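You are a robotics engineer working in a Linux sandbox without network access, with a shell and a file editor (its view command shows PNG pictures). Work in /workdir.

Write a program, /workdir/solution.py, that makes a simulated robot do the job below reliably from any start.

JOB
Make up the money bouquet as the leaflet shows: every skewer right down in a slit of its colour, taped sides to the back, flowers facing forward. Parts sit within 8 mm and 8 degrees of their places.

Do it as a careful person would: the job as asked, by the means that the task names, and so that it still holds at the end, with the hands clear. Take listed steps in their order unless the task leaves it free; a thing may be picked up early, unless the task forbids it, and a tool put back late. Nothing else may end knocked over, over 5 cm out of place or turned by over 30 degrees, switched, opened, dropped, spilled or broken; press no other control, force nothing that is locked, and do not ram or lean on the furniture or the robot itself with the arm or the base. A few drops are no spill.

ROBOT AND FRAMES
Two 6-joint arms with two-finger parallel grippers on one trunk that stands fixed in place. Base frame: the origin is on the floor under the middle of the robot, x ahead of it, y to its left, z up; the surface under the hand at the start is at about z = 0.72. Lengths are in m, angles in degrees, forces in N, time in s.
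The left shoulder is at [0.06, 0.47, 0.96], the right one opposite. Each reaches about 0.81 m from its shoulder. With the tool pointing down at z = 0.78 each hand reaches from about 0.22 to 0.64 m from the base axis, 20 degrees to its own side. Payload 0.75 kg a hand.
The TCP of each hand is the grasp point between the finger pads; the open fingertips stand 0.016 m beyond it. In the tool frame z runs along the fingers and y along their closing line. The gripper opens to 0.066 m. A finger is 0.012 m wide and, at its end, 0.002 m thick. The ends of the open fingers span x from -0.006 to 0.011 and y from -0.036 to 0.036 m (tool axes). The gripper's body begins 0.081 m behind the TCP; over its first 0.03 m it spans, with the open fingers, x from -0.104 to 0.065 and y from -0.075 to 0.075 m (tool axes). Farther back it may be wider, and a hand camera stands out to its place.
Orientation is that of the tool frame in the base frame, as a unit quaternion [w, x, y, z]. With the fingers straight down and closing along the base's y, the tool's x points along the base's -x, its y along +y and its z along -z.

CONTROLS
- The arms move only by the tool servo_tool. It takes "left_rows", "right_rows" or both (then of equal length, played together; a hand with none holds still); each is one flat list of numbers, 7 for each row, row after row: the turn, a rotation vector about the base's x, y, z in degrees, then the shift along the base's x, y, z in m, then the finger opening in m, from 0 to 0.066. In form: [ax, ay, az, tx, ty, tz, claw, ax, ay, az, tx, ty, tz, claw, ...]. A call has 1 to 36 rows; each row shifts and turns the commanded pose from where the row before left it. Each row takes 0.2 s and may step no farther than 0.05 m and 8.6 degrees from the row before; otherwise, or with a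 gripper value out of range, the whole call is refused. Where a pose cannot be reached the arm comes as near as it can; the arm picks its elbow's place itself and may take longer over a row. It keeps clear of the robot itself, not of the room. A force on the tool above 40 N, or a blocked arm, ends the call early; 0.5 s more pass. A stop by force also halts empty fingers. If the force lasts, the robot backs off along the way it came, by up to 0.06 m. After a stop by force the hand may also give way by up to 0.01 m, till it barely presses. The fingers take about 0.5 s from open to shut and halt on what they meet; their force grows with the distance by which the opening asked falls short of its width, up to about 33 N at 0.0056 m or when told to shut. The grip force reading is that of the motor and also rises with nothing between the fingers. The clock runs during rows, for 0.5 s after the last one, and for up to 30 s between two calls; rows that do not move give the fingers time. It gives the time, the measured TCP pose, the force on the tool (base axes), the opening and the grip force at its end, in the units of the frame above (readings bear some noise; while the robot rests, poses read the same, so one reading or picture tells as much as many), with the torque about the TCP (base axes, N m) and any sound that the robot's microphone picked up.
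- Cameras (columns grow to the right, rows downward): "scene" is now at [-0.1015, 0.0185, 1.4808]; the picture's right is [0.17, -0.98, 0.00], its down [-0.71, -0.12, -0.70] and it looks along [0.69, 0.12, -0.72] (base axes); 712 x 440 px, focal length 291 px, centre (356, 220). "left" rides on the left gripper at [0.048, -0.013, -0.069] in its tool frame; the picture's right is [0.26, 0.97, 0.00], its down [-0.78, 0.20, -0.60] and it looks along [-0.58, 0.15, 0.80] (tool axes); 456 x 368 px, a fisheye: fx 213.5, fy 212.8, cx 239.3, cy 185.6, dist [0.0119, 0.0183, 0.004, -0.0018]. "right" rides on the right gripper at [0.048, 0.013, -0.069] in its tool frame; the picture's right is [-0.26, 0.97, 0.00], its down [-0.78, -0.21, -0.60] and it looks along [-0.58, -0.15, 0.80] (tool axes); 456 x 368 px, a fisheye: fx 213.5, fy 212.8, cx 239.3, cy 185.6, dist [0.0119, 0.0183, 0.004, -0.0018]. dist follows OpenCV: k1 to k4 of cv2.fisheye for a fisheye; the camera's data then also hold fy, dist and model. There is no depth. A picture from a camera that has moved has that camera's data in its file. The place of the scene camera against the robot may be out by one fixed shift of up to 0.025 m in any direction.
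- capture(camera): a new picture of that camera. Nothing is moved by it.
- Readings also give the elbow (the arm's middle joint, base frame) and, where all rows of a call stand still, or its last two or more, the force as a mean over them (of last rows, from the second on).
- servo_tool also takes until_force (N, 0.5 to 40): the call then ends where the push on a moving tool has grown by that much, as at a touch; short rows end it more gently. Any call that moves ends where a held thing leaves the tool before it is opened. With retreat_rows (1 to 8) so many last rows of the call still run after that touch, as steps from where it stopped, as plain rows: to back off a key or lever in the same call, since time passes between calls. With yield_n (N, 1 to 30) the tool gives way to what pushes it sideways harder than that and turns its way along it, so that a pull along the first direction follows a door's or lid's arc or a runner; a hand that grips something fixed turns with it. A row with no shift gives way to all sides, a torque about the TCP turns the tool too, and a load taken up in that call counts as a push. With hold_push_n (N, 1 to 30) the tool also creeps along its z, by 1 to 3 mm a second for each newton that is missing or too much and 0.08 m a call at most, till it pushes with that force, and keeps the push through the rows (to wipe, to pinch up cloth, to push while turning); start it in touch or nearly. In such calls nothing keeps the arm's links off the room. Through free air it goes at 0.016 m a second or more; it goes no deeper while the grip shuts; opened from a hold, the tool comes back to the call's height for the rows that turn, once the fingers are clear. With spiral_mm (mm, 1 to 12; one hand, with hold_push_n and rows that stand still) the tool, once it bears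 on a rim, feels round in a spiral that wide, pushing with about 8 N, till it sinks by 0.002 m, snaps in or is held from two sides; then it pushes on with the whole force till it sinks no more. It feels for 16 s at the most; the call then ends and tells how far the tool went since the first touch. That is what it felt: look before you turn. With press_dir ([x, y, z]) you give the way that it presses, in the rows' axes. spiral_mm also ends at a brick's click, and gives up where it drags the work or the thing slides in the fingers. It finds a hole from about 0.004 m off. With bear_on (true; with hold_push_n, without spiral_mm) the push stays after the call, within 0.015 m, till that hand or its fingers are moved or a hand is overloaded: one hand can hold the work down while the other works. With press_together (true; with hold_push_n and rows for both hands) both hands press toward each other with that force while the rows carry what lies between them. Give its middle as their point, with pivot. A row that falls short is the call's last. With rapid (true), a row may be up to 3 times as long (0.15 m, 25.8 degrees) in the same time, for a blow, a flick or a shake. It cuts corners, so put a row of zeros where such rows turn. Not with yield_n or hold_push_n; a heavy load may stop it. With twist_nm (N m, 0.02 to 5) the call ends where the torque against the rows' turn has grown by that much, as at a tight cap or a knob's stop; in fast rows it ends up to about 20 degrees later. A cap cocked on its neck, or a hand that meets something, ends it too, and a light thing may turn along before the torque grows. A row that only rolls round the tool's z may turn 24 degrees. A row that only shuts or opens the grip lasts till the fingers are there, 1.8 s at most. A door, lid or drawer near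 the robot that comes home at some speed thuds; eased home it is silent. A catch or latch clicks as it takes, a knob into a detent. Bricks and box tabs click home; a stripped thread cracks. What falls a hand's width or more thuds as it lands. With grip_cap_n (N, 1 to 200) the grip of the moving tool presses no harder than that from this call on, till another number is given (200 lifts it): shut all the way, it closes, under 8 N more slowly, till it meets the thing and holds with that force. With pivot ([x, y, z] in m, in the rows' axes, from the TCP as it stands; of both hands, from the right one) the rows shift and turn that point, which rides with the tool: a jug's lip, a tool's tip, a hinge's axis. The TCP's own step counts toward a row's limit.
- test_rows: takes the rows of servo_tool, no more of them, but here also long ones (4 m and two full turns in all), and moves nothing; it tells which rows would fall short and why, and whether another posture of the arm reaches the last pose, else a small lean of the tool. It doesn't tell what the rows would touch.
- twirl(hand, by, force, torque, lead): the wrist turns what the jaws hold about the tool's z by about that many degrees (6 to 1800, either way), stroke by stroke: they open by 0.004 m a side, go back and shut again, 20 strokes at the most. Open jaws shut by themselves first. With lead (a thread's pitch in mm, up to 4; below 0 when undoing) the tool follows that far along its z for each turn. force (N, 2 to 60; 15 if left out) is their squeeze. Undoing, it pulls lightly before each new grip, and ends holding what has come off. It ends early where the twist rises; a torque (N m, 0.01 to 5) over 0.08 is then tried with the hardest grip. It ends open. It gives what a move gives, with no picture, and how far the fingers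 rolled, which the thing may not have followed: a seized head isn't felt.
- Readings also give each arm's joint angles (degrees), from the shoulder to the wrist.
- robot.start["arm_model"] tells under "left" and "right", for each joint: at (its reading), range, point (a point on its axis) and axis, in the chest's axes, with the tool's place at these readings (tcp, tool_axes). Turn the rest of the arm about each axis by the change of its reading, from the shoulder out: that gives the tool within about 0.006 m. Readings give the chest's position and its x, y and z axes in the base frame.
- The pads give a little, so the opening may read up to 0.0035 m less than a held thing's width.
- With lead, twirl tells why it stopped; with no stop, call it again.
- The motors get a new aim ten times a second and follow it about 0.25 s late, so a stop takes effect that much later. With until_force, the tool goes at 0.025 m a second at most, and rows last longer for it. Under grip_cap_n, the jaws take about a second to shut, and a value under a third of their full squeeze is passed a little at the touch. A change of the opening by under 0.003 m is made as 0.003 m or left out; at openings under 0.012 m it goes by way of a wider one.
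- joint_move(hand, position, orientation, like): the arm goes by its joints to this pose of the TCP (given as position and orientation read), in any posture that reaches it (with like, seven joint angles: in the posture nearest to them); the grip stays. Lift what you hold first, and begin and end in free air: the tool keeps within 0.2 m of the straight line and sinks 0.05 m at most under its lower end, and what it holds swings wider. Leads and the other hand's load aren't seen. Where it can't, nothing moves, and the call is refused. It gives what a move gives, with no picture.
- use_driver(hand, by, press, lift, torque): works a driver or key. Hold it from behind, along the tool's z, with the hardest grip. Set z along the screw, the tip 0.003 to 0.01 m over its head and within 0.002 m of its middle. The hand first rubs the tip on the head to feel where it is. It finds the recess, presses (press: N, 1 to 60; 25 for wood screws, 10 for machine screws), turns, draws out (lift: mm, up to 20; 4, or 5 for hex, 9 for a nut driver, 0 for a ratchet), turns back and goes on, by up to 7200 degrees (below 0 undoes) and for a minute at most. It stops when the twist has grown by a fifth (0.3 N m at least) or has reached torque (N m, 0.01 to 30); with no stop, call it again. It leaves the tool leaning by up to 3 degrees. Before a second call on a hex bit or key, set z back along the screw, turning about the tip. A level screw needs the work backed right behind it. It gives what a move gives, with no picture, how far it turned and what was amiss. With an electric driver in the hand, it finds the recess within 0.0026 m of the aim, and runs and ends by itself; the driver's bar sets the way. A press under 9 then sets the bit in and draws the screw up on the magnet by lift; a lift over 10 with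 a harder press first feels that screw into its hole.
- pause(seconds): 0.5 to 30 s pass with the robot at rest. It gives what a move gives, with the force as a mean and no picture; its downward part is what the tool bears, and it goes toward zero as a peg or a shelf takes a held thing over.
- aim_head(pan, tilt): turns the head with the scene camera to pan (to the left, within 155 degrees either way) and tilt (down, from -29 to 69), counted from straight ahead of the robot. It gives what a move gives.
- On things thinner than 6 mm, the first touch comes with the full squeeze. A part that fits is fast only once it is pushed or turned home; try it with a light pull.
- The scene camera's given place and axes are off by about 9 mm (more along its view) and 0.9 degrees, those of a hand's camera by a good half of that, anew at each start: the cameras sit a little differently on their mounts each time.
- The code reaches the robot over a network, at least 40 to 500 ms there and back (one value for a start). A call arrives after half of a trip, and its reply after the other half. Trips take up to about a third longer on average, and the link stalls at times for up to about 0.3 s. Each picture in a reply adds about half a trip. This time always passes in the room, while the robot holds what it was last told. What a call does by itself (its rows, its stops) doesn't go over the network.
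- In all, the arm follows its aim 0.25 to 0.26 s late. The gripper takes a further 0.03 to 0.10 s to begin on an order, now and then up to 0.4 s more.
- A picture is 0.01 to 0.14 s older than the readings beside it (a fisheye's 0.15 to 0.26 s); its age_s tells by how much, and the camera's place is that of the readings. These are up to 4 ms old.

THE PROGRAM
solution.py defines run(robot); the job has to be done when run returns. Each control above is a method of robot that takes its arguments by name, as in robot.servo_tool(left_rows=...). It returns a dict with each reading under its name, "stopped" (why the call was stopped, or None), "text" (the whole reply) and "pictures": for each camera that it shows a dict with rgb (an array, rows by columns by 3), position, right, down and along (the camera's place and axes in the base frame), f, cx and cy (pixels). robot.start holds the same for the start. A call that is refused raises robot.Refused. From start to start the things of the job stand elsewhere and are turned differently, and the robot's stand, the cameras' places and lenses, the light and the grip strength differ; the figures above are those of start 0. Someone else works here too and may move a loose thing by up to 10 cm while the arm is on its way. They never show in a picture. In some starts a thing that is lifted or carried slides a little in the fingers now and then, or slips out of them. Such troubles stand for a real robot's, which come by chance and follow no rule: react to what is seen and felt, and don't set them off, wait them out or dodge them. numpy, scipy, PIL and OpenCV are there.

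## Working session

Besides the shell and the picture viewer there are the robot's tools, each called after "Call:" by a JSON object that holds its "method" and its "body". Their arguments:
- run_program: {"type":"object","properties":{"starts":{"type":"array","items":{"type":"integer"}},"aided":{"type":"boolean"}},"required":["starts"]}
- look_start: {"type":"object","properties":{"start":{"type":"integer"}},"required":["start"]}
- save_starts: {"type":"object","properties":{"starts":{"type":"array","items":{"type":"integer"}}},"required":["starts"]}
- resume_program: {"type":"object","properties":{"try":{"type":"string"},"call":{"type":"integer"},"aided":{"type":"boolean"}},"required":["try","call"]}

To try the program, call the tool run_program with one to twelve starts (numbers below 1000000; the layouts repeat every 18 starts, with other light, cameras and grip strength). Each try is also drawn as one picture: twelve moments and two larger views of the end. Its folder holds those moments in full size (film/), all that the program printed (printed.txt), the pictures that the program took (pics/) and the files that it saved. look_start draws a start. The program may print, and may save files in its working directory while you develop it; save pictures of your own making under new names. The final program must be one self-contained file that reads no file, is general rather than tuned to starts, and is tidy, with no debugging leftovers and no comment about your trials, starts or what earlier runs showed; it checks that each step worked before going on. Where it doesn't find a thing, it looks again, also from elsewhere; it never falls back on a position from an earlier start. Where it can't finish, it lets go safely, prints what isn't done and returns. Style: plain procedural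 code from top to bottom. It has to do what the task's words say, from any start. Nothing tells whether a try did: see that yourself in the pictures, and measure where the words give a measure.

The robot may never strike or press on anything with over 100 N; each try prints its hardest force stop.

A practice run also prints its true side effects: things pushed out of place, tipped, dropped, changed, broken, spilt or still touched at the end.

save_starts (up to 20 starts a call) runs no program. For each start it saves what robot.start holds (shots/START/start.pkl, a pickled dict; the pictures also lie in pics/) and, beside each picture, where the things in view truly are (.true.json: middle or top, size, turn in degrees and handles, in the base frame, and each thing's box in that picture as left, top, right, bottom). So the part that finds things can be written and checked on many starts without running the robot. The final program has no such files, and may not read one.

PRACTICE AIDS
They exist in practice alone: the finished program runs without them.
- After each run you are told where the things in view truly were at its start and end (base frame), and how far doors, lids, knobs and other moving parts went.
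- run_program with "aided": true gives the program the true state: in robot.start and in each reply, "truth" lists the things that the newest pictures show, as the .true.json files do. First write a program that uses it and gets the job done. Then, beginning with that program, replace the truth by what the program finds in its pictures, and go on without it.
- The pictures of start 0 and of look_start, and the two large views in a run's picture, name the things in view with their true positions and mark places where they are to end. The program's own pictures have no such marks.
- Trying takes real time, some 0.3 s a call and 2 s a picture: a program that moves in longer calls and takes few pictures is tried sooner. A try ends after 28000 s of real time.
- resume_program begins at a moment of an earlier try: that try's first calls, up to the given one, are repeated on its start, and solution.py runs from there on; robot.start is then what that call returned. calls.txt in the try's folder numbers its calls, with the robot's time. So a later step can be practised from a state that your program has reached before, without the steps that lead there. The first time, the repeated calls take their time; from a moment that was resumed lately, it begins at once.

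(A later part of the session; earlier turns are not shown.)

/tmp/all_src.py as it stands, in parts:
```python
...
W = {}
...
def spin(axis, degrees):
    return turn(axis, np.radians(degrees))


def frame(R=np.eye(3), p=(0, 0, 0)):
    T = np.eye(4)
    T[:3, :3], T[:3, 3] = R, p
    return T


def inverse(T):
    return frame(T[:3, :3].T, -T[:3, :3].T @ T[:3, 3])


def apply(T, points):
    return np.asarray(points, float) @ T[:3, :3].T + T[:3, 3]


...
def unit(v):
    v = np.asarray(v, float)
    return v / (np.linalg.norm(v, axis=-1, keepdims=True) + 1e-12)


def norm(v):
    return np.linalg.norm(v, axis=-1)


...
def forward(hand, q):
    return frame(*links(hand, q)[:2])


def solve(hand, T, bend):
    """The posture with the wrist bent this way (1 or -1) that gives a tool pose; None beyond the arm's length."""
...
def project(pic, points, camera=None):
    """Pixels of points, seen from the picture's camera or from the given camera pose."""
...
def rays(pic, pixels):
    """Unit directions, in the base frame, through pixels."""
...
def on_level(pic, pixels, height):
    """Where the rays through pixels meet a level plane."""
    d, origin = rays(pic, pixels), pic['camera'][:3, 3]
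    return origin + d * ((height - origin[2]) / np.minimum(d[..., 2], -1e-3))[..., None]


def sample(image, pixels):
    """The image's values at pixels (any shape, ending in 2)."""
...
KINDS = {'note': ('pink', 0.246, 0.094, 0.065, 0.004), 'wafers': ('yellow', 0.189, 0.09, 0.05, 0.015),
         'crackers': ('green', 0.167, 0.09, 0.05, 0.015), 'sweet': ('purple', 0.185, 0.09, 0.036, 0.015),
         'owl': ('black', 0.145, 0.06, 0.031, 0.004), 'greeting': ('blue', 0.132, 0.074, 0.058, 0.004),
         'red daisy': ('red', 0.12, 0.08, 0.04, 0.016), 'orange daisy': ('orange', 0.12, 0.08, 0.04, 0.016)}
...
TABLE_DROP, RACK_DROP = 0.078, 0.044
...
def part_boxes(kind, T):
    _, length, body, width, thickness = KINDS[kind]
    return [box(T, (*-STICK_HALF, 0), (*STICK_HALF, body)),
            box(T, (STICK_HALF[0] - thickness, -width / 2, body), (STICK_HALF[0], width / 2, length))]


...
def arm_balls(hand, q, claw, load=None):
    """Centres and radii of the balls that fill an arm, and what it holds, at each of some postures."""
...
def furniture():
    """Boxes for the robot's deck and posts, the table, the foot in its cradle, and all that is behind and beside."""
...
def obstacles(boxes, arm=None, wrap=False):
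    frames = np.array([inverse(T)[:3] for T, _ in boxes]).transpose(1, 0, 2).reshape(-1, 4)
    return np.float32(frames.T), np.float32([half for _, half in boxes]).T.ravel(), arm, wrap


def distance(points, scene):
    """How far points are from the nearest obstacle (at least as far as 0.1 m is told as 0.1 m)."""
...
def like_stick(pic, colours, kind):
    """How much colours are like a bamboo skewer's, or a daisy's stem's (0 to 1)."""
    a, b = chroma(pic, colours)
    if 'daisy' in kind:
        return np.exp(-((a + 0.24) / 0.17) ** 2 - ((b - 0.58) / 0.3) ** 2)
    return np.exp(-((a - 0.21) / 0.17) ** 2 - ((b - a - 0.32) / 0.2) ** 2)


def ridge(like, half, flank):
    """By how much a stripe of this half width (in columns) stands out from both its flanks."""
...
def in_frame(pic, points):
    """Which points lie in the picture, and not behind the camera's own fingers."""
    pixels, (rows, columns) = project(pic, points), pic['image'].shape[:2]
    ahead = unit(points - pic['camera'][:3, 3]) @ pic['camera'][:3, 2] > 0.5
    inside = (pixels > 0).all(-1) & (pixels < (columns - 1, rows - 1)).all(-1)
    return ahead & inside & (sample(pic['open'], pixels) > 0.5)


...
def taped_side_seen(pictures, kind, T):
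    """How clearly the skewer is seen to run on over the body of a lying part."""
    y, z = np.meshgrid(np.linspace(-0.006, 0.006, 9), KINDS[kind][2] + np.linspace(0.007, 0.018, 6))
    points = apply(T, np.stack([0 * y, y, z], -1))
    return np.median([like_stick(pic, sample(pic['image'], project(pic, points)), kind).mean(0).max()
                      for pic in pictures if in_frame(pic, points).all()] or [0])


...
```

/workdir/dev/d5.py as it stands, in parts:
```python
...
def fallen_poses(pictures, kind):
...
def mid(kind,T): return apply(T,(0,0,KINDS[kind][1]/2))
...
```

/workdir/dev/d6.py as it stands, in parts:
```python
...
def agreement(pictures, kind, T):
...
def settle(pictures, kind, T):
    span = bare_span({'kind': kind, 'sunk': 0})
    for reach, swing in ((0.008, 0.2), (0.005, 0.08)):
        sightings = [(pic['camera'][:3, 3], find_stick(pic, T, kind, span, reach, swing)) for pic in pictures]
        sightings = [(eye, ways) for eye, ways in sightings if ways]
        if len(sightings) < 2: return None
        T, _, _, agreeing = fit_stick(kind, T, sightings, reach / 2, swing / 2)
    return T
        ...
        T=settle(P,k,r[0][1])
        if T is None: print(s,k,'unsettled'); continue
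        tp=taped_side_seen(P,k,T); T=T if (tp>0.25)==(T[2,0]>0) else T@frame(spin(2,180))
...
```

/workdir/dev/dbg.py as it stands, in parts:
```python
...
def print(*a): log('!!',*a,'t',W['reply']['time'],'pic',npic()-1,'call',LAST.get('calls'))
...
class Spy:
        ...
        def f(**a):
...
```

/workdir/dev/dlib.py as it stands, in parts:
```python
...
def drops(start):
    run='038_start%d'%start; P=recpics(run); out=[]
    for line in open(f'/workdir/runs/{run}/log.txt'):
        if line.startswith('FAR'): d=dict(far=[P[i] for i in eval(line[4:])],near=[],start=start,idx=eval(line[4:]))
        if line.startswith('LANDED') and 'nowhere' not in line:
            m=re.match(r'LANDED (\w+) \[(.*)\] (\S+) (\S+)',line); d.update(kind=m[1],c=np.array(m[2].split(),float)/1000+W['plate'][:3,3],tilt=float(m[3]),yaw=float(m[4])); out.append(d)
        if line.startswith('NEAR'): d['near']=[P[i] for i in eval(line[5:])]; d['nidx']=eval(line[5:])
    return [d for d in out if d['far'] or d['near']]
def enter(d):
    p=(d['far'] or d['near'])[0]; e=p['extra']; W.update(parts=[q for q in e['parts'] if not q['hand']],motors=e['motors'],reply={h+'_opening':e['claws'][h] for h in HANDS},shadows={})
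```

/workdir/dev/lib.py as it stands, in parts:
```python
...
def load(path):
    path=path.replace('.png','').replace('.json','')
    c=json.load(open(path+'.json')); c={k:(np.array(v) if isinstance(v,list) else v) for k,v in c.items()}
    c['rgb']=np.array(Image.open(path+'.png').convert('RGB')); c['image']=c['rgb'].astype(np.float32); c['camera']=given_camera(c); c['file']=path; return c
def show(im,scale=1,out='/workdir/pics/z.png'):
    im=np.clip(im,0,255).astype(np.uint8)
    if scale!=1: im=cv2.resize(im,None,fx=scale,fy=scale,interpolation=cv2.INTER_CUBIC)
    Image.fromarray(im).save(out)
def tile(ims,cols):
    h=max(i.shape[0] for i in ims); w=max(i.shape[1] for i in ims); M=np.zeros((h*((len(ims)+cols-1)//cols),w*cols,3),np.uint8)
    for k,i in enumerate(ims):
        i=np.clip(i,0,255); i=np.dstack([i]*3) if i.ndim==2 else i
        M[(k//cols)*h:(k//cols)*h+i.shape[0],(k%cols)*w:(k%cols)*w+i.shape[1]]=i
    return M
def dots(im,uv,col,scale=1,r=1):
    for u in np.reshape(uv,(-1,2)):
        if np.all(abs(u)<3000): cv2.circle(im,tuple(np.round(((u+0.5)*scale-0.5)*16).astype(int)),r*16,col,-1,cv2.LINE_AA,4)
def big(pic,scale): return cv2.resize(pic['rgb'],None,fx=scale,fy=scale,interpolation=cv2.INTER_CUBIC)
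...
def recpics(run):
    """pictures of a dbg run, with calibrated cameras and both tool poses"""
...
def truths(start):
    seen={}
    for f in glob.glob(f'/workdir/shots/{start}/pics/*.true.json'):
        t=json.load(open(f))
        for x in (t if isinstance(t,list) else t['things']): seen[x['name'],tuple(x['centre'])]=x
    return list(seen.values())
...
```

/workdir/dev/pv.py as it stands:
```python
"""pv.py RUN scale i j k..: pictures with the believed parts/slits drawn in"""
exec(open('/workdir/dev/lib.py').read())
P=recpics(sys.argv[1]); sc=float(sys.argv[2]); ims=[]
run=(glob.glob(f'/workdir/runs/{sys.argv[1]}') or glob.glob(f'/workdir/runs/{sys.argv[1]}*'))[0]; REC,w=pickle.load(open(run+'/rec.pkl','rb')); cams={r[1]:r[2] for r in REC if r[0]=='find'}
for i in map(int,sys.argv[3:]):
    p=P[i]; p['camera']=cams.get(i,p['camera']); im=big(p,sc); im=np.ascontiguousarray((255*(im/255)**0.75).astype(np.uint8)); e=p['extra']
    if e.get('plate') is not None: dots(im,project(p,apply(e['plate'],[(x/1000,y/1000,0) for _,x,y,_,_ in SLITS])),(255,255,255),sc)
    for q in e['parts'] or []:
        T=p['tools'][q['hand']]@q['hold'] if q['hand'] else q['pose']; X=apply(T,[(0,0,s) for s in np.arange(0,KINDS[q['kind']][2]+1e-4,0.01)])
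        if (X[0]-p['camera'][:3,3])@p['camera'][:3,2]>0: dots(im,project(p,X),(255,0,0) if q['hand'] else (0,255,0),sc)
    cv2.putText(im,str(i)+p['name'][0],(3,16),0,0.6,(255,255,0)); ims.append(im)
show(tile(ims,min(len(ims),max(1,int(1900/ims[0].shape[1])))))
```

View /workdir/pics/z.png

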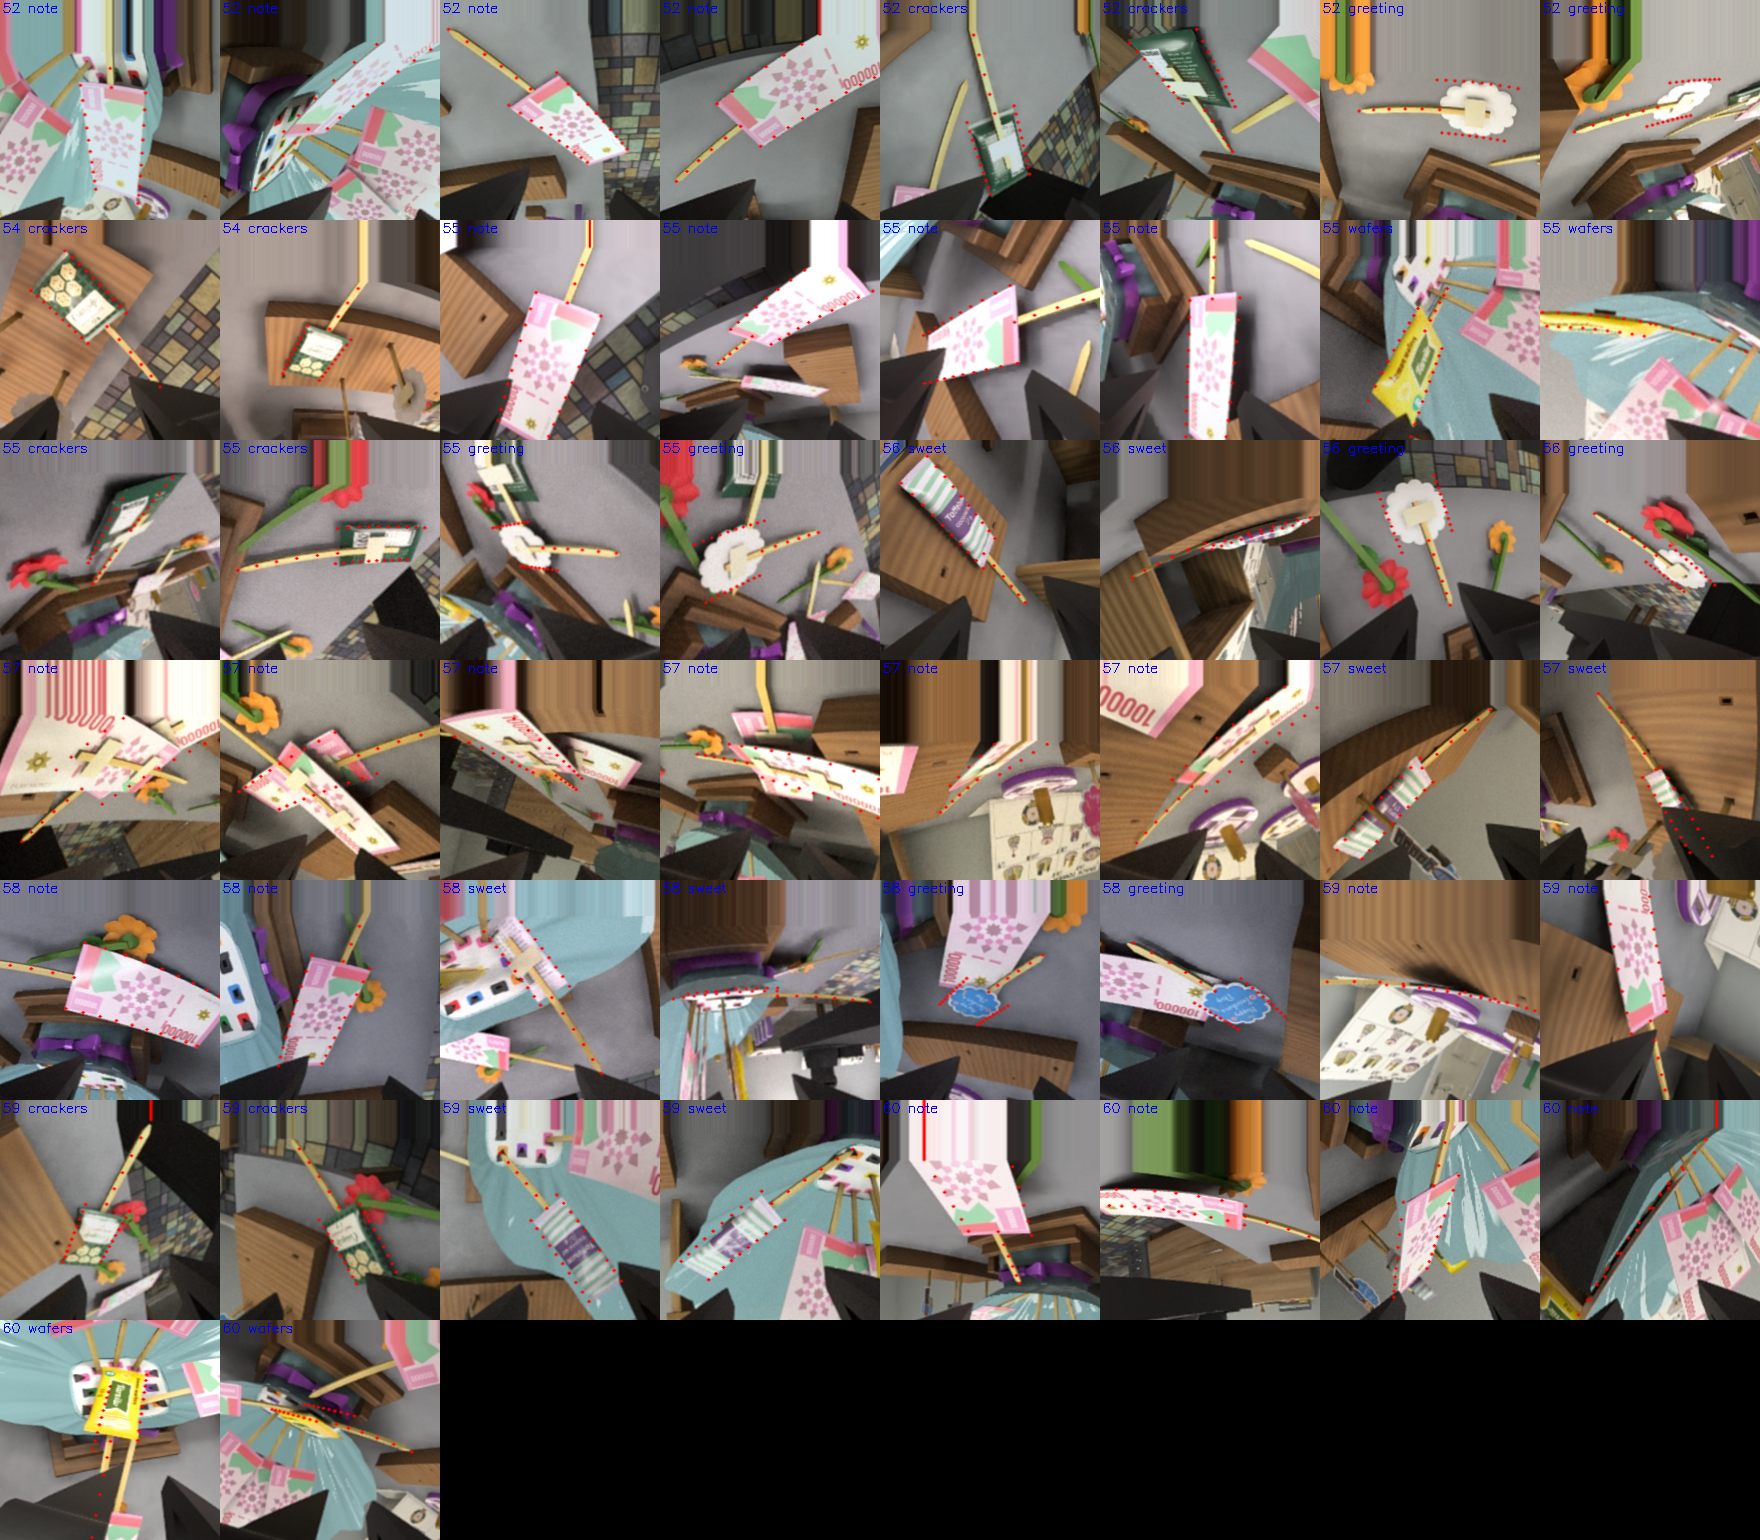

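```bash
cd /workdir; cat > dev/d7.py <<'E'
src=open('/workdir/dev/d6.py').read(); exec(src[:src.index('ims=[]')])
def taped2(pictures, kind, T):
    y, z = np.meshgrid(np.arange(-0.012, 0.0121, 0.001), KINDS[kind][2] + np.linspace(0.007, 0.021, 8))
    points = apply(T, np.stack([0 * y, y, z], -1))
    return [ridge(like_stick(pic, sample(pic['image'], project(pic, points)), kind).mean(0), 3, 4)[8:-8].max()
                      for pic in pictures if in_frame(pic, points).all()]
for s in map(int,sys.argv[1:]):
    for d in drops(s):
        enter(d); k=d['kind']
        for P in d['near'],d['far']:
            if len(P)<2: continue
            r=[o for o in fallen_poses(P,k) if norm(mid(k,o[1])-d['c'])<0.025]
            if not r: continue
            T=settle(P,k,r[0][1])
            if T is None: print(s,k,'unsettled'); continue
            if np.cos(np.radians(d['yaw'])-np.arctan2(-T[1,1],-T[0,1]))<0: T=T@frame(spin(2,180))
            rolls=np.arange(-80,81,10); a=[max(agreement(P,k,T@frame(spin(2,x+f))) for x in rolls) for f in (0,180)]
            print(s,k,'TAPED' if T[2,0]>0 else 'face ','old %.2f'%taped_side_seen(P,k,T),'ridge',np.array(taped2(P,k,T)),'agree right %.2f wrong %.2f'%tuple(a))
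P=recpics('038_start52'); q=[q for q in P[101]['extra']['parts'] if q['kind']=='wafers'][0]; print(taped2([P[101],P[102],P[96]],'wafers',q['pose']))
E
OPENBLAS_NUM_THREADS=1 python3 dev/d7.py 52 53 54 55 56 57 58 59 60 | sort -k3,3 -k2,2
```

```text
52 crackers TAPED old 0.43 ridge [0.13 0.39 0.15 0.16] agree right 0.61 wrong 0.49
52 crackers TAPED old 0.55 ridge [0.11 0.22 0.2  0.35 0.38] agree right 0.60 wrong 0.65
55 crackers TAPED old 0.35 ridge [0.3  0.18 0.11 0.14 0.15] agree right 0.41 wrong 0.49
55 crackers TAPED old 0.41 ridge [0.34 0.1  0.23 0.17] agree right 0.46 wrong 0.43
52 greeting TAPED old 0.48 ridge [ 0.26  0.56  0.28  0.2  -0.  ] agree right 0.70 wrong 0.66
52 greeting TAPED old 0.88 ridge [0.41 0.26 0.58 0.5 ] agree right 0.81 wrong 0.76
55 greeting TAPED old 0.41 ridge [0.24 0.24 0.13 0.12 0.24] agree right 0.84 wrong 0.76
55 greeting TAPED old 0.51 ridge [0.27 0.28 0.25 0.29] agree right 0.83 wrong 0.83
56 greeting TAPED old 0.52 ridge [ 0.    0.34 -0.02  0.26  0.45] agree right 0.36 wrong 0.36
56 greeting TAPED old 0.81 ridge [0.59 0.35 0.36 0.41] agree right 0.84 wrong 0.78
57 note TAPED old 0.60 ridge [0.61 0.27 0.31 0.04] agree right 0.57 wrong 0.56
57 note TAPED old 0.90 ridge [0.47] agree right 0.35 wrong 0.28
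57 note TAPED old 0.92 ridge [ 0.44  0.68  0.65 -0.01] agree right 0.47 wrong 0.48
57 note TAPED old 0.93 ridge [0.51 0.62 0.17 0.44] agree right 0.52 wrong 0.47
58 sweet TAPED old 0.26 ridge [0.45 0.   0.32 0.01 0.14] agree right 0.31 wrong 0.27
58 sweet TAPED old 0.57 ridge [0.2  0.54 0.45 0.  ] agree right 0.37 wrong 0.22
54 crackers face  old 0.09 ridge [0.   0.04 0.   0.  ] agree right 0.70 wrong 0.42
54 crackers face  old 0.10 ridge [-0.01  0.08  0.01  0.01  0.  ] agree right 0.68 wrong 0.28
59 crackers face  old 0.13 ridge [-0.    0.    0.3   0.08] agree right 0.50 wrong 0.23
59 crackers face  old 0.14 ridge [-0.    0.05  0.07 -0.  ] agree right 0.58 wrong 0.37
58 greeting face  old 0.00 ridge [0. 0. 0. 0. 0.] agree right 0.81 wrong 0.80
58 greeting face  old 0.00 ridge [0. 0. 0. 0.] agree right 0.80 wrong 0.83
52 note face  old 0.01 ridge [-0.  0.  0.  0.] agree right 0.77 wrong 0.70
52 note face  old 0.02 ridge [-0.  0.  0. -0.  0.] agree right 0.78 wrong 0.69
52 note face  old 0.02 ridge [0. 0. 0. 0.] agree right 0.68 wrong 0.63
55 note face  old 0.01 ridge [ 0.   -0.    0.01] agree right 0.42 wrong 0.37
55 note face  old 0.01 ridge [ 0.  0. -0.  0.  0.] agree right 0.70 wrong 0.71
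55 note face  old 0.01 ridge [-0.  0.  0.  0.] agree right 0.79 wrong 0.74
55 note face  old 0.01 ridge [-0.  0. -0. -0.] agree right 0.79 wrong 0.78
58 note face  old 0.01 ridge [-0.    0.    0.    0.03 -0.  ] agree right 0.68 wrong 0.61
58 note face  old 0.01 ridge [-0. -0.  0.  0.] agree right 0.78 wrong 0.73
59 note face  old 0.00 ridge [ 0.   -0.   -0.   -0.04] agree right 0.59 wrong 0.47
59 note face  old 0.01 ridge [-0.  0.  0.  0.] agree right 0.41 wrong 0.39
60 note face  old 0.01 ridge [ 0. -0. -0. -0.] agree right 0.63 wrong 0.61
60 note face  old 0.01 ridge [-0.  0.  0.  0.] agree right 0.62 wrong 0.60
56 sweet face  old 0.02 ridge [-0.   -0.    0.08  0.  ] agree right 0.62 wrong 0.28
57 sweet face  old 0.01 ridge [ 0.  0.  0. -0.] agree right 0.23 wrong 0.27
57 sweet face  old 0.01 ridge [ 0. -0. -0.  0.] agree right 0.53 wrong 0.21
59 sweet face  old 0.01 ridge [-0.01  0.    0.    0.  ] agree right 0.58 wrong 0.23
55 wafers face  old 0.24 ridge [ 0.13  0.05  0.03 -0.  ] agree right 0.43 wrong 0.23
55 wafers face  old 0.30 ridge [ 0.04  0.   -0.    0.05] agree right 0.28 wrong 0.31
60 wafers face  old 0.64 ridge [ 0.13  0.01 -0.03  0.18] agree right 0.30 wrong 0.13
[np.float32(0.4237555), np.float32(0.43440345), np.float32(0.24038428)]
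```

```bash
cd /workdir; grep -B2 -A1 "STOPPED" runs/036_start36/log.txt | cut -c1-230 | head -60; python3 - <<'E'
exec(open('/workdir/dev/lib.py').read())
for s in (0,):
    T=truths(s); f=[t for t in T if t['name'].startswith('wrapped')][0]['centre']; o=np.array((f[0]-0.049,f[1],0.797))
    for t in T:
        c=(np.array(t.get('centre'))-o)*1000
        if c[1]>320 or c[0]>150: print(t['name'][:30],c.round(),np.round(np.array(t['size'])*1000))
E
```

```text
  slide to 18: -13 3 23 aside [ 5.5 -1.6]
 PASS l face(s151,a150,u) > front(s49,p35,u) call 440
STOPPED 921.4 servo_tool stopped in row 10 (left hand): the held thing left the tool; the commanded pose is now the measured one [] call 443
!! pink slit: it has slipped out of the fingers t 924.6 pic 68 call 446
--
  settle False
  settle False
STOPPED 1112.2 servo_tool stopped in row 27 (left hand): the force on the tool passed its limit at 49 N (the readings are from after the stop); the commanded pose is now the measured one [] call 538
  mv l t 1113.6 to [651.2 204.8 897.6] err [-0.3 36.8  9.2] [  9.8 -16.1  -9.3] F [-3.0, 0.9, -0.1] w 0.0362 STOP
  step_aside l call 539
STOPPED 1118.3 servo_tool stopped in row 8 (left hand): the force on the tool passed its limit at 49 N (the readings are from after the stop); the commanded pose is now the measured one [] call 541
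  mv l t 1119.2 to [651.2 204.8 897.6] err [-1.3 10.4 26.7] [ 0.1 -4.5 -2.8] F [-3.8, 0.1, -0.6] w 0.0367 STOP
  step_aside l call 542
STOPPED 1126.2 servo_tool stopped in row 14 (left hand): the force on the tool passed its limit at 48 N (the readings are from after the stop); the commanded pose is now the measured one [] call 544
  mv l t 1127.1 to [651.2 204.8 897.6] err [ 3.6 15.6 34.7] [-2.7 -3.4 -1.1] F [-3.9, -0.6, 0.8] w 0.0359 STOP
--
  settle False
  settle False
STOPPED 1934.5 servo_tool stopped in row 34 (left hand): the force on the tool passed its limit at 55 N (the readings are from after the stop); the commanded pose is now the measured one [] call 923
  mv l t 1935.3 to [666.6 250.9 886.3] err [-9.5  1.3 48.6] [-1.   7.2  1.9] F [-1.8, -0.1, -0.6] w 0.0354 STOP
--
 PICK greeting ('right', 1.4, 'front(s57,p35,u)')
  grip r 0.0049 32.9
STOPPED 3089.3 servo_tool stopped in row 5 (right hand): the force on the tool passed its limit at 40 N (the readings are from after the stop); the commanded pose is now the measured one [] call 1472
  mv r t 3090.1 to [ 457.6 -278.4  808.7] err [ -0.2  -1.2 -12.7] [ 0.6  1.5 -0.7] F [2.4, 1.2, 2.1] w 0.0049 STOP
--
  examine r True pic 300-301 rot [-0.5  0.2] tip [ 0.  -1.3 -0.2] sd 0.3 0.5 33 true-est [ 2.4 -1.4  2.9] tilt 90/90 yaw 157
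 PICK red daisy ('right', 5.1, 'edge(s48,p-140,f) > face(s100,a120,f)')
STOPPED 3197.0 servo_tool None ["row 15 (row 15: the arm would meet the robot's body; short by 0.005 m and 4.0 degrees)"] call 1534
  mv r t 3197.8 to [ 265.8 -202.7  783.4] err [ 8.3 10.5  2. ] [-1.7 -7.2 11.3] F [-0.1, 0.9, -1.1] w 0.0219 STOP
  step_aside r call 1535
STOPPED 3202.9 servo_tool None ["row 6 (row 6: the arm would meet the robot's body; short by 0.016 m and 2.0 degrees)"] call 1538
  mv r t 3203.7 to [ 265.8 -202.7  783.4] err [12.3  1.6  4.7] [ 0.6 -1.6  0.6] F [-0.4, -0.7, 1.1] w 0.0219 STOP
  step_aside r call 1539
STOPPED 3211.1 servo_tool None ["row 11 (row 11: the arm would meet the robot's body; short by 0.014 m and 5.0 degrees)"] call 1542
  mv r t 3211.9 to [ 265.8 -202.7  783.4] err [ 3.2 31.6 26.9] [ 4.  -8.1 11.2] F [1.1, 0.1, -0.7] w 0.0219 STOP
pink thank-you topper [-60. 436. -17.] [ 62.   5. 109.]
purple sweet carton [-166.  440.  -42.] [38. 16. 70.]
purple sweet carton [-166.  510.  -42.] [38. 16. 70.]
```

```bash
cd /workdir; cat dev/stops.py; grep -l "passed its limit" runs/03[5-8]_*/log.txt | xargs grep -c "passed its limit"; python3 dev/pv.py 038_start55 2.4 83
```

```text
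import pickle,sys,glob,numpy as np
np.set_printoptions(precision=0,suppress=True,linewidth=200)
for r in glob.glob(f'/workdir/runs/{sys.argv[1]}*'):
    REC,w=pickle.load(open(f'{r}/rec.pkl','rb'))
    for m in REC:
        if m[0]=='move' and (not m[-1] or m[2][4]*m[3][4]<0 or abs(m[3]-m[5]-m[7]).max()>0.1): print(m[1][0],m[-1],np.degrees(m[2]-m[7]),np.degrees(m[3]-m[7]),np.degrees(m[5]))
runs/035_start12/log.txt:2
runs/036_start31/log.txt:7
runs/036_start34/log.txt:5
runs/036_start36/log.txt:5
```

View /workdir/pics/z.png

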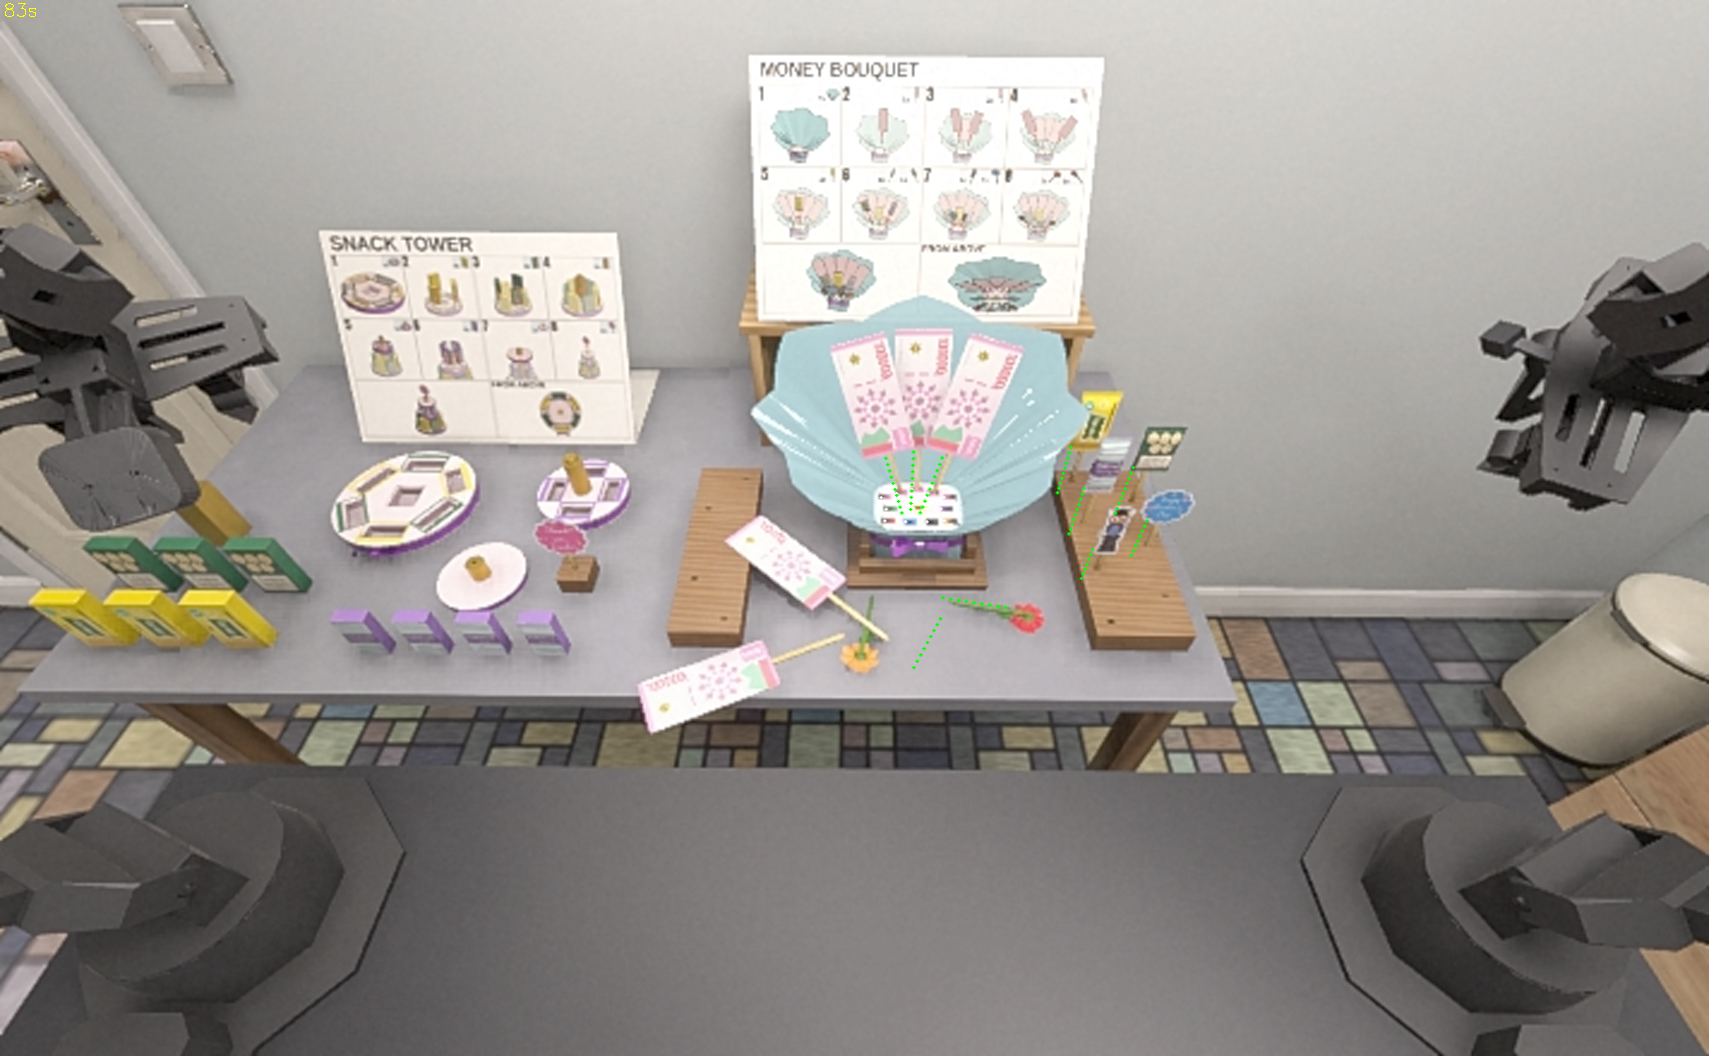

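```bash
cd /workdir; cat > dev/hit.py <<'E'
"""hit.py RUN_startS : what was near at each stopped move"""
exec(open('/workdir/dev/lib.py').read())
REC,w=pickle.load(open(f'/workdir/runs/{sys.argv[1]}/rec.pkl','rb')); W.update(w); W.setdefault('unexplored',[]); n=0
for m in REC:
    if m[0]=='pic': e=m[4]; n+=1
    if m[0]=='move' and not m[-1]:
        hand=m[1]; q=m[5]+m[7]; W.update(parts=[p for p in e['parts'] if not p['hand']],shadows={}); W['offset'][hand]=m[7]
        for name,qq in (('stop',q),('goal',m[3])):
            c,r=arm_balls(hand,qq,0.04); c=c[0]; near=[]
            for label,sc in [('f%d'%i,obstacles([b])) for i,b in enumerate(furniture())]+[(p['kind']+str(p['slit']),obstacles(part_boxes(p['kind'],p['pose']))) for p in W['parts']]+[('wrap',obstacles(furniture()[:1],None,True))]:
                d=distance(c,sc)-r; near.append((d.min(),label,d.argmin(),(c[d.argmin()]-W['plate'][:3,3])*1000))
            print('pic',n,hand[0],name,'q',np.degrees(qq).round(),'tcp',((forward(hand,qq)[:3,3]-W['plate'][:3,3])*1000).round(),*['%s:%.0f b%d'%(l,d*1000,i) for d,l,i,x in sorted(near,key=first)[:3]])
print('plate',W['plate'][:3,3]*1000)
E
OPENBLAS_NUM_THREADS=1 python3 dev/hit.py 036_start36;  grep "add " runs/036_start36/log.txt | head -14
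```

```text
pic 97 l stop q [   7.   52.   52. -124.  -67.   33.] tcp [163. 221. 106.] f5:34 b63 f0:50 b6 f1:50 b6
pic 97 l goal q [   9.   56.   50. -116.  -66.   49.] tcp [163. 184.  97.] f5:21 b63 wrap:29 b44 f0:50 b6
pic 97 l stop q [   8.   53.   50. -116.  -69.   46.] tcp [162. 194. 124.] f5:25 b63 wrap:34 b34 f0:50 b6
pic 97 l goal q [   9.   56.   50. -116.  -66.   49.] tcp [163. 184.  97.] f5:21 b63 wrap:29 b44 f0:50 b6
pic 97 l stop q [   7.   54.   49. -113.  -69.   47.] tcp [167. 200. 132.] f5:20 b63 wrap:39 b34 f0:50 b6
pic 97 l goal q [   9.   56.   50. -116.  -66.   49.] tcp [163. 184.  97.] f5:21 b63 wrap:29 b44 f0:50 b6
pic 199 l stop q [  5.  45.  66.  73.  58. -95.] tcp [169. 232. 134.] f5:30 b57 f0:50 b6 f1:50 b6
pic 199 l goal q [   5.   51.   66.   79.   56. -110.] tcp [178. 230.  86.] f5:23 b57 f10:41 b64 f0:50 b6
pic 292 r stop q [ 39.  29. 131.  53. -40. -19.] tcp [ -31. -300.   -4.] greetingNone:0 b25 f8:22 b12 f0:50 b6
pic 292 r goal q [ 40.  27. 131.  53. -41. -21.] tcp [ -31. -299.    8.] greetingNone:-3 b16 f8:35 b15 f0:50 b6
pic 302 r stop q [ 42.  19. 147. 139.  29.   4.] tcp [-214. -213.  -15.] f0:9 b52 wrap:9 b52 f8:26 b13
pic 302 r goal q [ 43.  18. 149. 146.  29.  11.] tcp [-222. -223.  -17.] f0:5 b52 wrap:5 b52 f8:30 b13
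pic 302 r stop q [ 42.  17. 148. 144.  29.  11.] tcp [-210. -222.  -12.] f0:15 b52 wrap:15 b52 f8:24 b13
pic 302 r goal q [ 43.  18. 149. 146.  29.  11.] tcp [-222. -223.  -17.] f0:5 b52 wrap:5 b52 f8:30 b13
pic 302 r stop q [ 44.  16. 147. 140.  32.   7.] tcp [-219. -192.   10.] f0:17 b52 wrap:17 b52 f1:50 b6
pic 302 r goal q [ 43.  18. 149. 146.  29.  11.] tcp [-222. -223.  -17.] f0:5 b52 wrap:5 b52 f8:30 b13
plate [488.29  20.75 800.46]
  add note [-144.1  236.   -73. ]
  add note [-84.1 280.  -73. ]
  add note [ 35.9 278.  -73. ]
  add note [-16.1 238.  -73. ]
  add note [ 95.9 236.  -73. ]
  add sweet [  16.1 -230.   -73. ]
  add greeting [ -21.9 -304.   -73. ]
  add crackers [  58.1 -300.   -73. ]
  add owl [ -63.9 -226.   -73. ]
  add wafers [ 100.1 -226.   -73. ]
  add red daisy [-224.  -230.4  -65.3]
  add orange daisy [-109.6 -165.6  -64. ]
  add note [  8.2 431.3  11.3]
  add note [144.  539.6  -5.1]
```

```bash
cd /workdir; cat > dev/d8.py <<'E'
exec(open('/workdir/dev/lib.py').read())
ims=[]
for s in (52,55,57):
    P=recpics('038_start%d'%s); c=apply(W['plate'],(0.24,0.22,0.1))
    sc=[in_frame(p,c[None]+np.array([(0,0,0),(0,0,-0.15),(0,0.1,0)])).mean()*(p['name']!='scene')*abs(unit(c-p['camera'][:3,3])[1]) for p in P]
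    for i in np.argsort(sc)[::-1][:2]:
        p=P[i]; im=big(p,2)
        for x,col in ((0.245,(255,0,0)),(0.22,(0,255,0))):
            dots(im,project(p,apply(W['plate'],[(x,0.22,z) for z in np.arange(-0.078,0.2,0.02)]+[(x,y,-0.078) for y in np.arange(0.1,0.6,0.02)])),col,2,2)
        ims.append(im)
show(tile(ims,2),0.85)
E
OPENBLAS_NUM_THREADS=1 python3 dev/d8.py; sed -i "s/'%s:%.0f b%d'%(l,d\*1000,i)/'%s:%.0f b%d%s'%(l,d*1000,i,x.round())/; s/key=first)\[:3\]/key=first)[:2]/" dev/hit.py; python3 dev/hit.py 036_start36 | grep stop | head -4
```

```text
pic 97 l stop q [   7.   52.   52. -124.  -67.   33.] tcp [163. 221. 106.] f5:34 b63[196. 271. 197.] f0:50 b6[-158.  415.  298.]
pic 97 l stop q [   8.   53.   50. -116.  -69.   46.] tcp [162. 194. 124.] f5:25 b63[205. 263. 196.] wrap:34 b34[131. 214. 123.]
pic 97 l stop q [   7.   54.   49. -113.  -69.   47.] tcp [167. 200. 132.] f5:20 b63[210. 273. 200.] wrap:39 b34[135. 219. 131.]
pic 199 l stop q [  5.  45.  66.  73.  58. -95.] tcp [169. 232. 134.] f5:30 b57[200. 327. 175.] f0:50 b6[-175.  426.  329.]
```

View /workdir/pics/z.png

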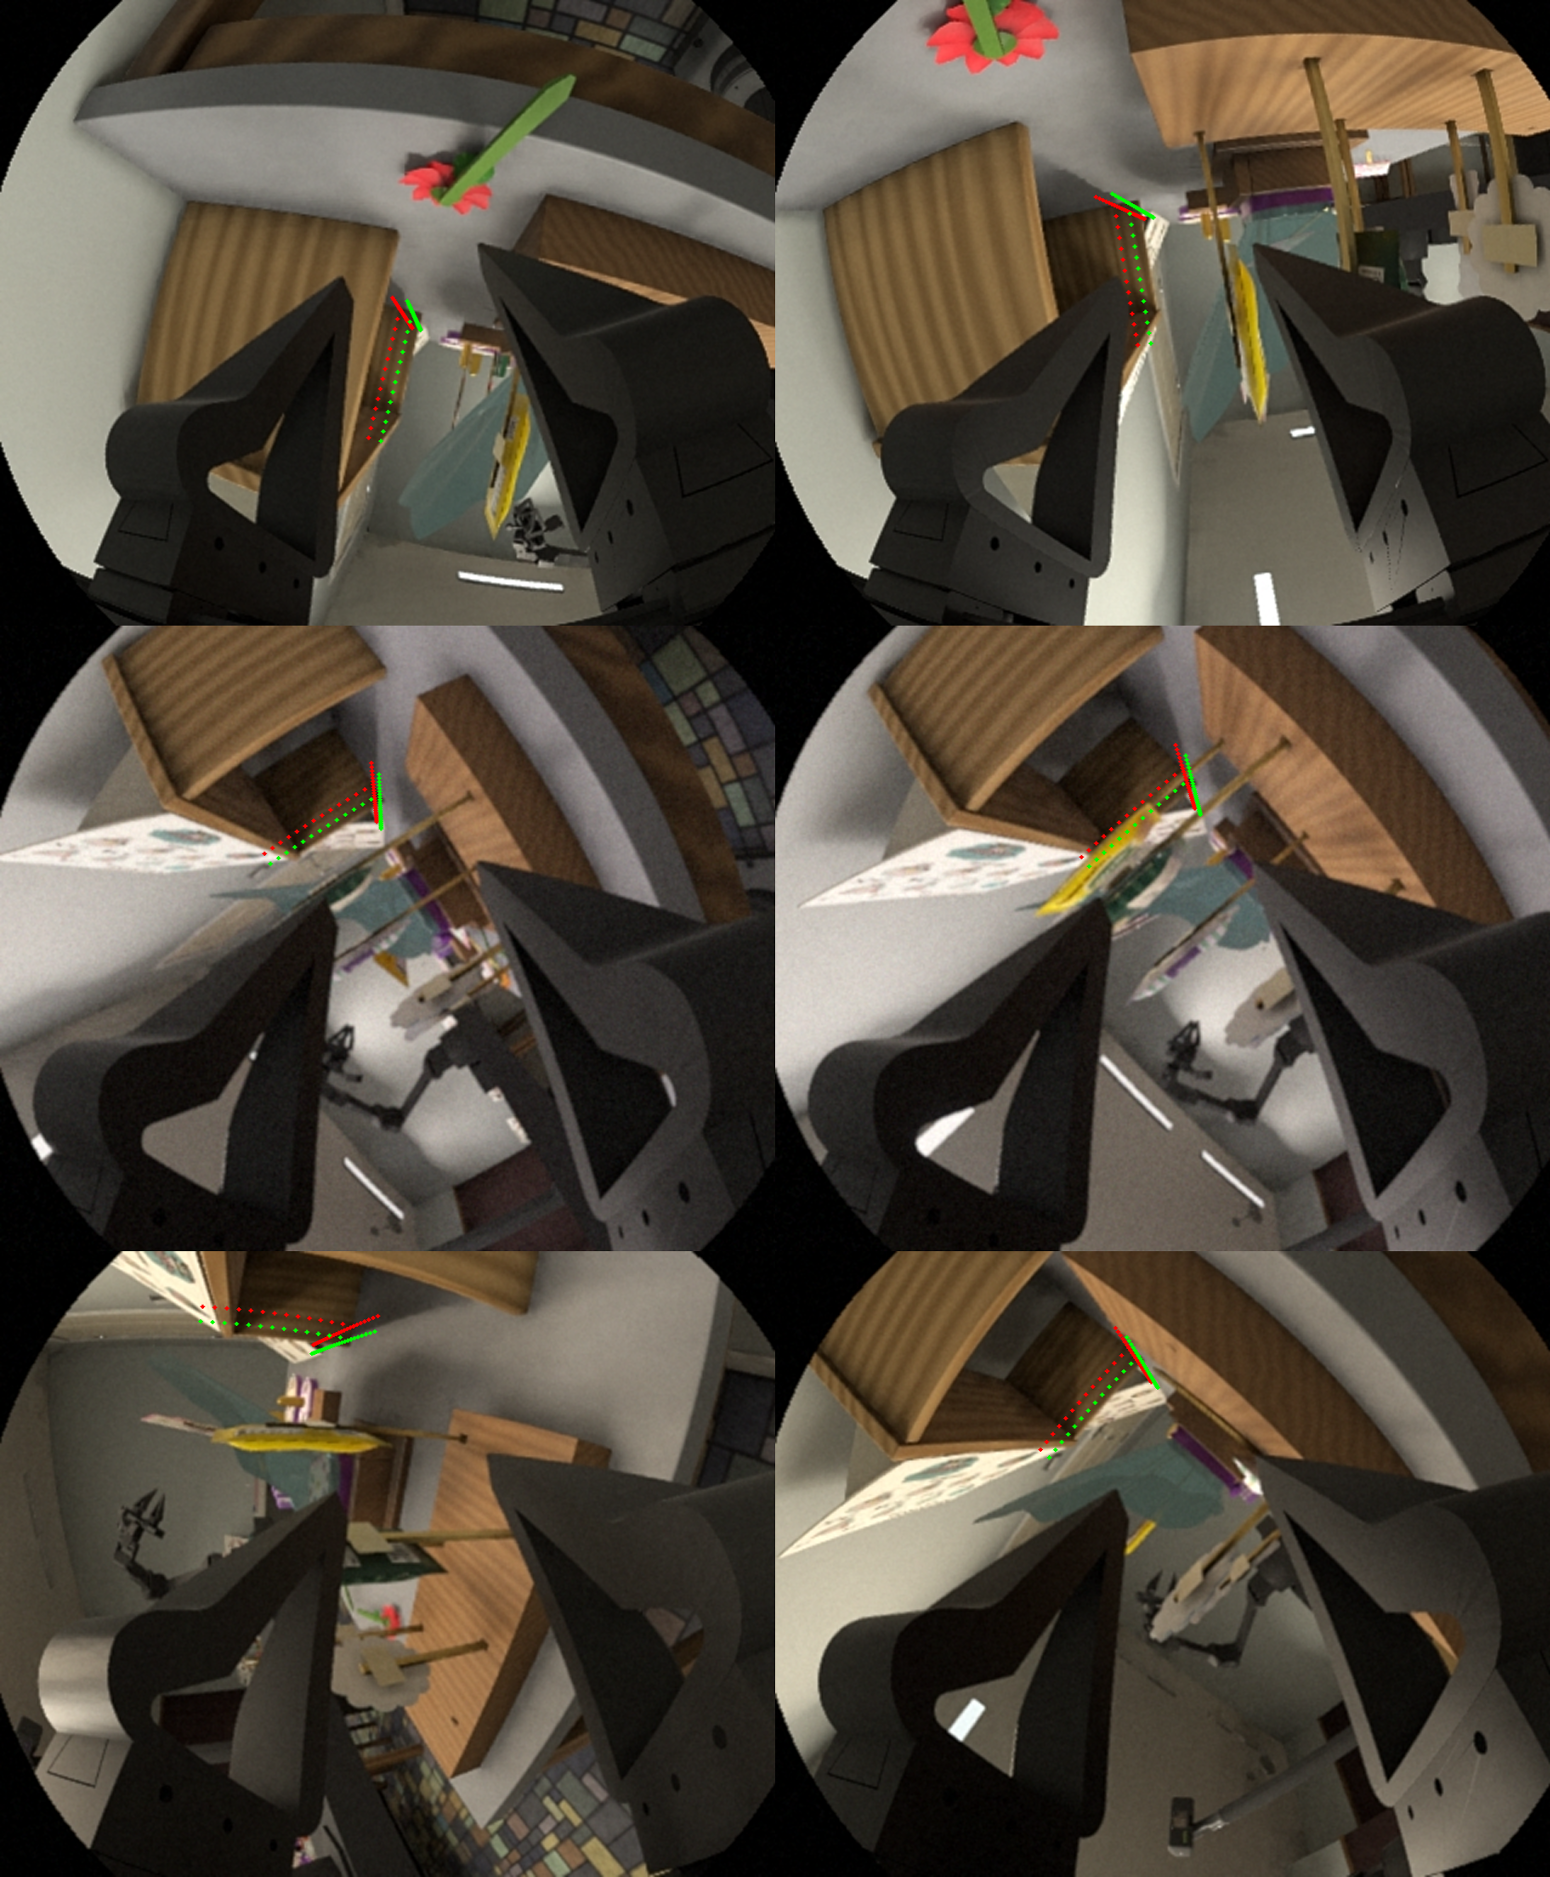

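```bash
cd /workdir; cat > dev/d9.py <<'E'
exec(open('/workdir/dev/lib.py').read())
def pick(s):
    P=recpics('038_start%d'%s); c=apply(W['plate'],(0.24,0.22,0.1))
    sc=[in_frame(p,c[None]+np.array([(0,0,0),(0,0,-0.15),(0,0.1,0)])).mean()*(p['name']!='scene')*abs(unit(c-p['camera'][:3,3])[1]) for p in P]
    return [P[i] for i in np.argsort(sc)[::-1][:2]],P
def rel(x): return (apply(inverse(W['plate']),x)*1000).round()
def tri(*obs):
    A=0;b=0
    for p,u in obs:
        d=rays(p,u); M=np.eye(3)-np.outer(d,d); A=A+M; b=b+M@p['camera'][:3,3]
    return rel(np.linalg.solve(A,b))
(a,b),P=pick(52); z=W['plate'][2,3]-TABLE_DROP
print(rel(on_level(a,np.array([(398,232),(186,201),(76,120)])/1.7,z)),rel(on_level(b,np.array([(1021-775,122)])/1.7,z)))
(a,b),P=pick(55); z=W['plate'][2,3]-TABLE_DROP
print(rel(on_level(a,np.array([(384,666-626)])/1.7,z)), 'top', tri((a,np.array((185,824-626))/1.7),(P[83],np.array((1093,326))/2.4)),tri((a,np.array((293,857-626))/1.7),(P[83],np.array((741,322))/2.4)))
print('scene',rel(on_level(P[83],np.array([(768,443),(635,442),(362,441),(702,488),(1235,700),(1115,372)])/2.4,z)))
print('leaflet top',tri((b,np.array((800-775,907-626))/1.7),(P[83],np.array((1105,58))/2.4)))
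(a,b),P=pick(57); z=W['plate'][2,3]-TABLE_DROP
print(rel(on_level(a,np.array([(528,1313-1252)])/1.7,z)))
E
OPENBLAS_NUM_THREADS=1 python3 dev/d9.py
```

```text
[[ 201. -218.  -78.]
 [ 412. -215.  -78.]
 [ 405. -359.  -78.]] [[ 201. -219.  -78.]]
[[ 204. -224.  -78.]] top [ 179. -236.  143.] [209. 232. 141.]
scene [[ 219.  214.  -78.]
 [ 223.  428.  -78.]
 [ 228.  870.  -78.]
 [ 117.  306.  -78.]
 [-242. -370.  -78.]
 [ 406. -393.  -78.]]
leaflet top [ 347. -217.  413.]
[[ 205. -225.  -78.]]
```

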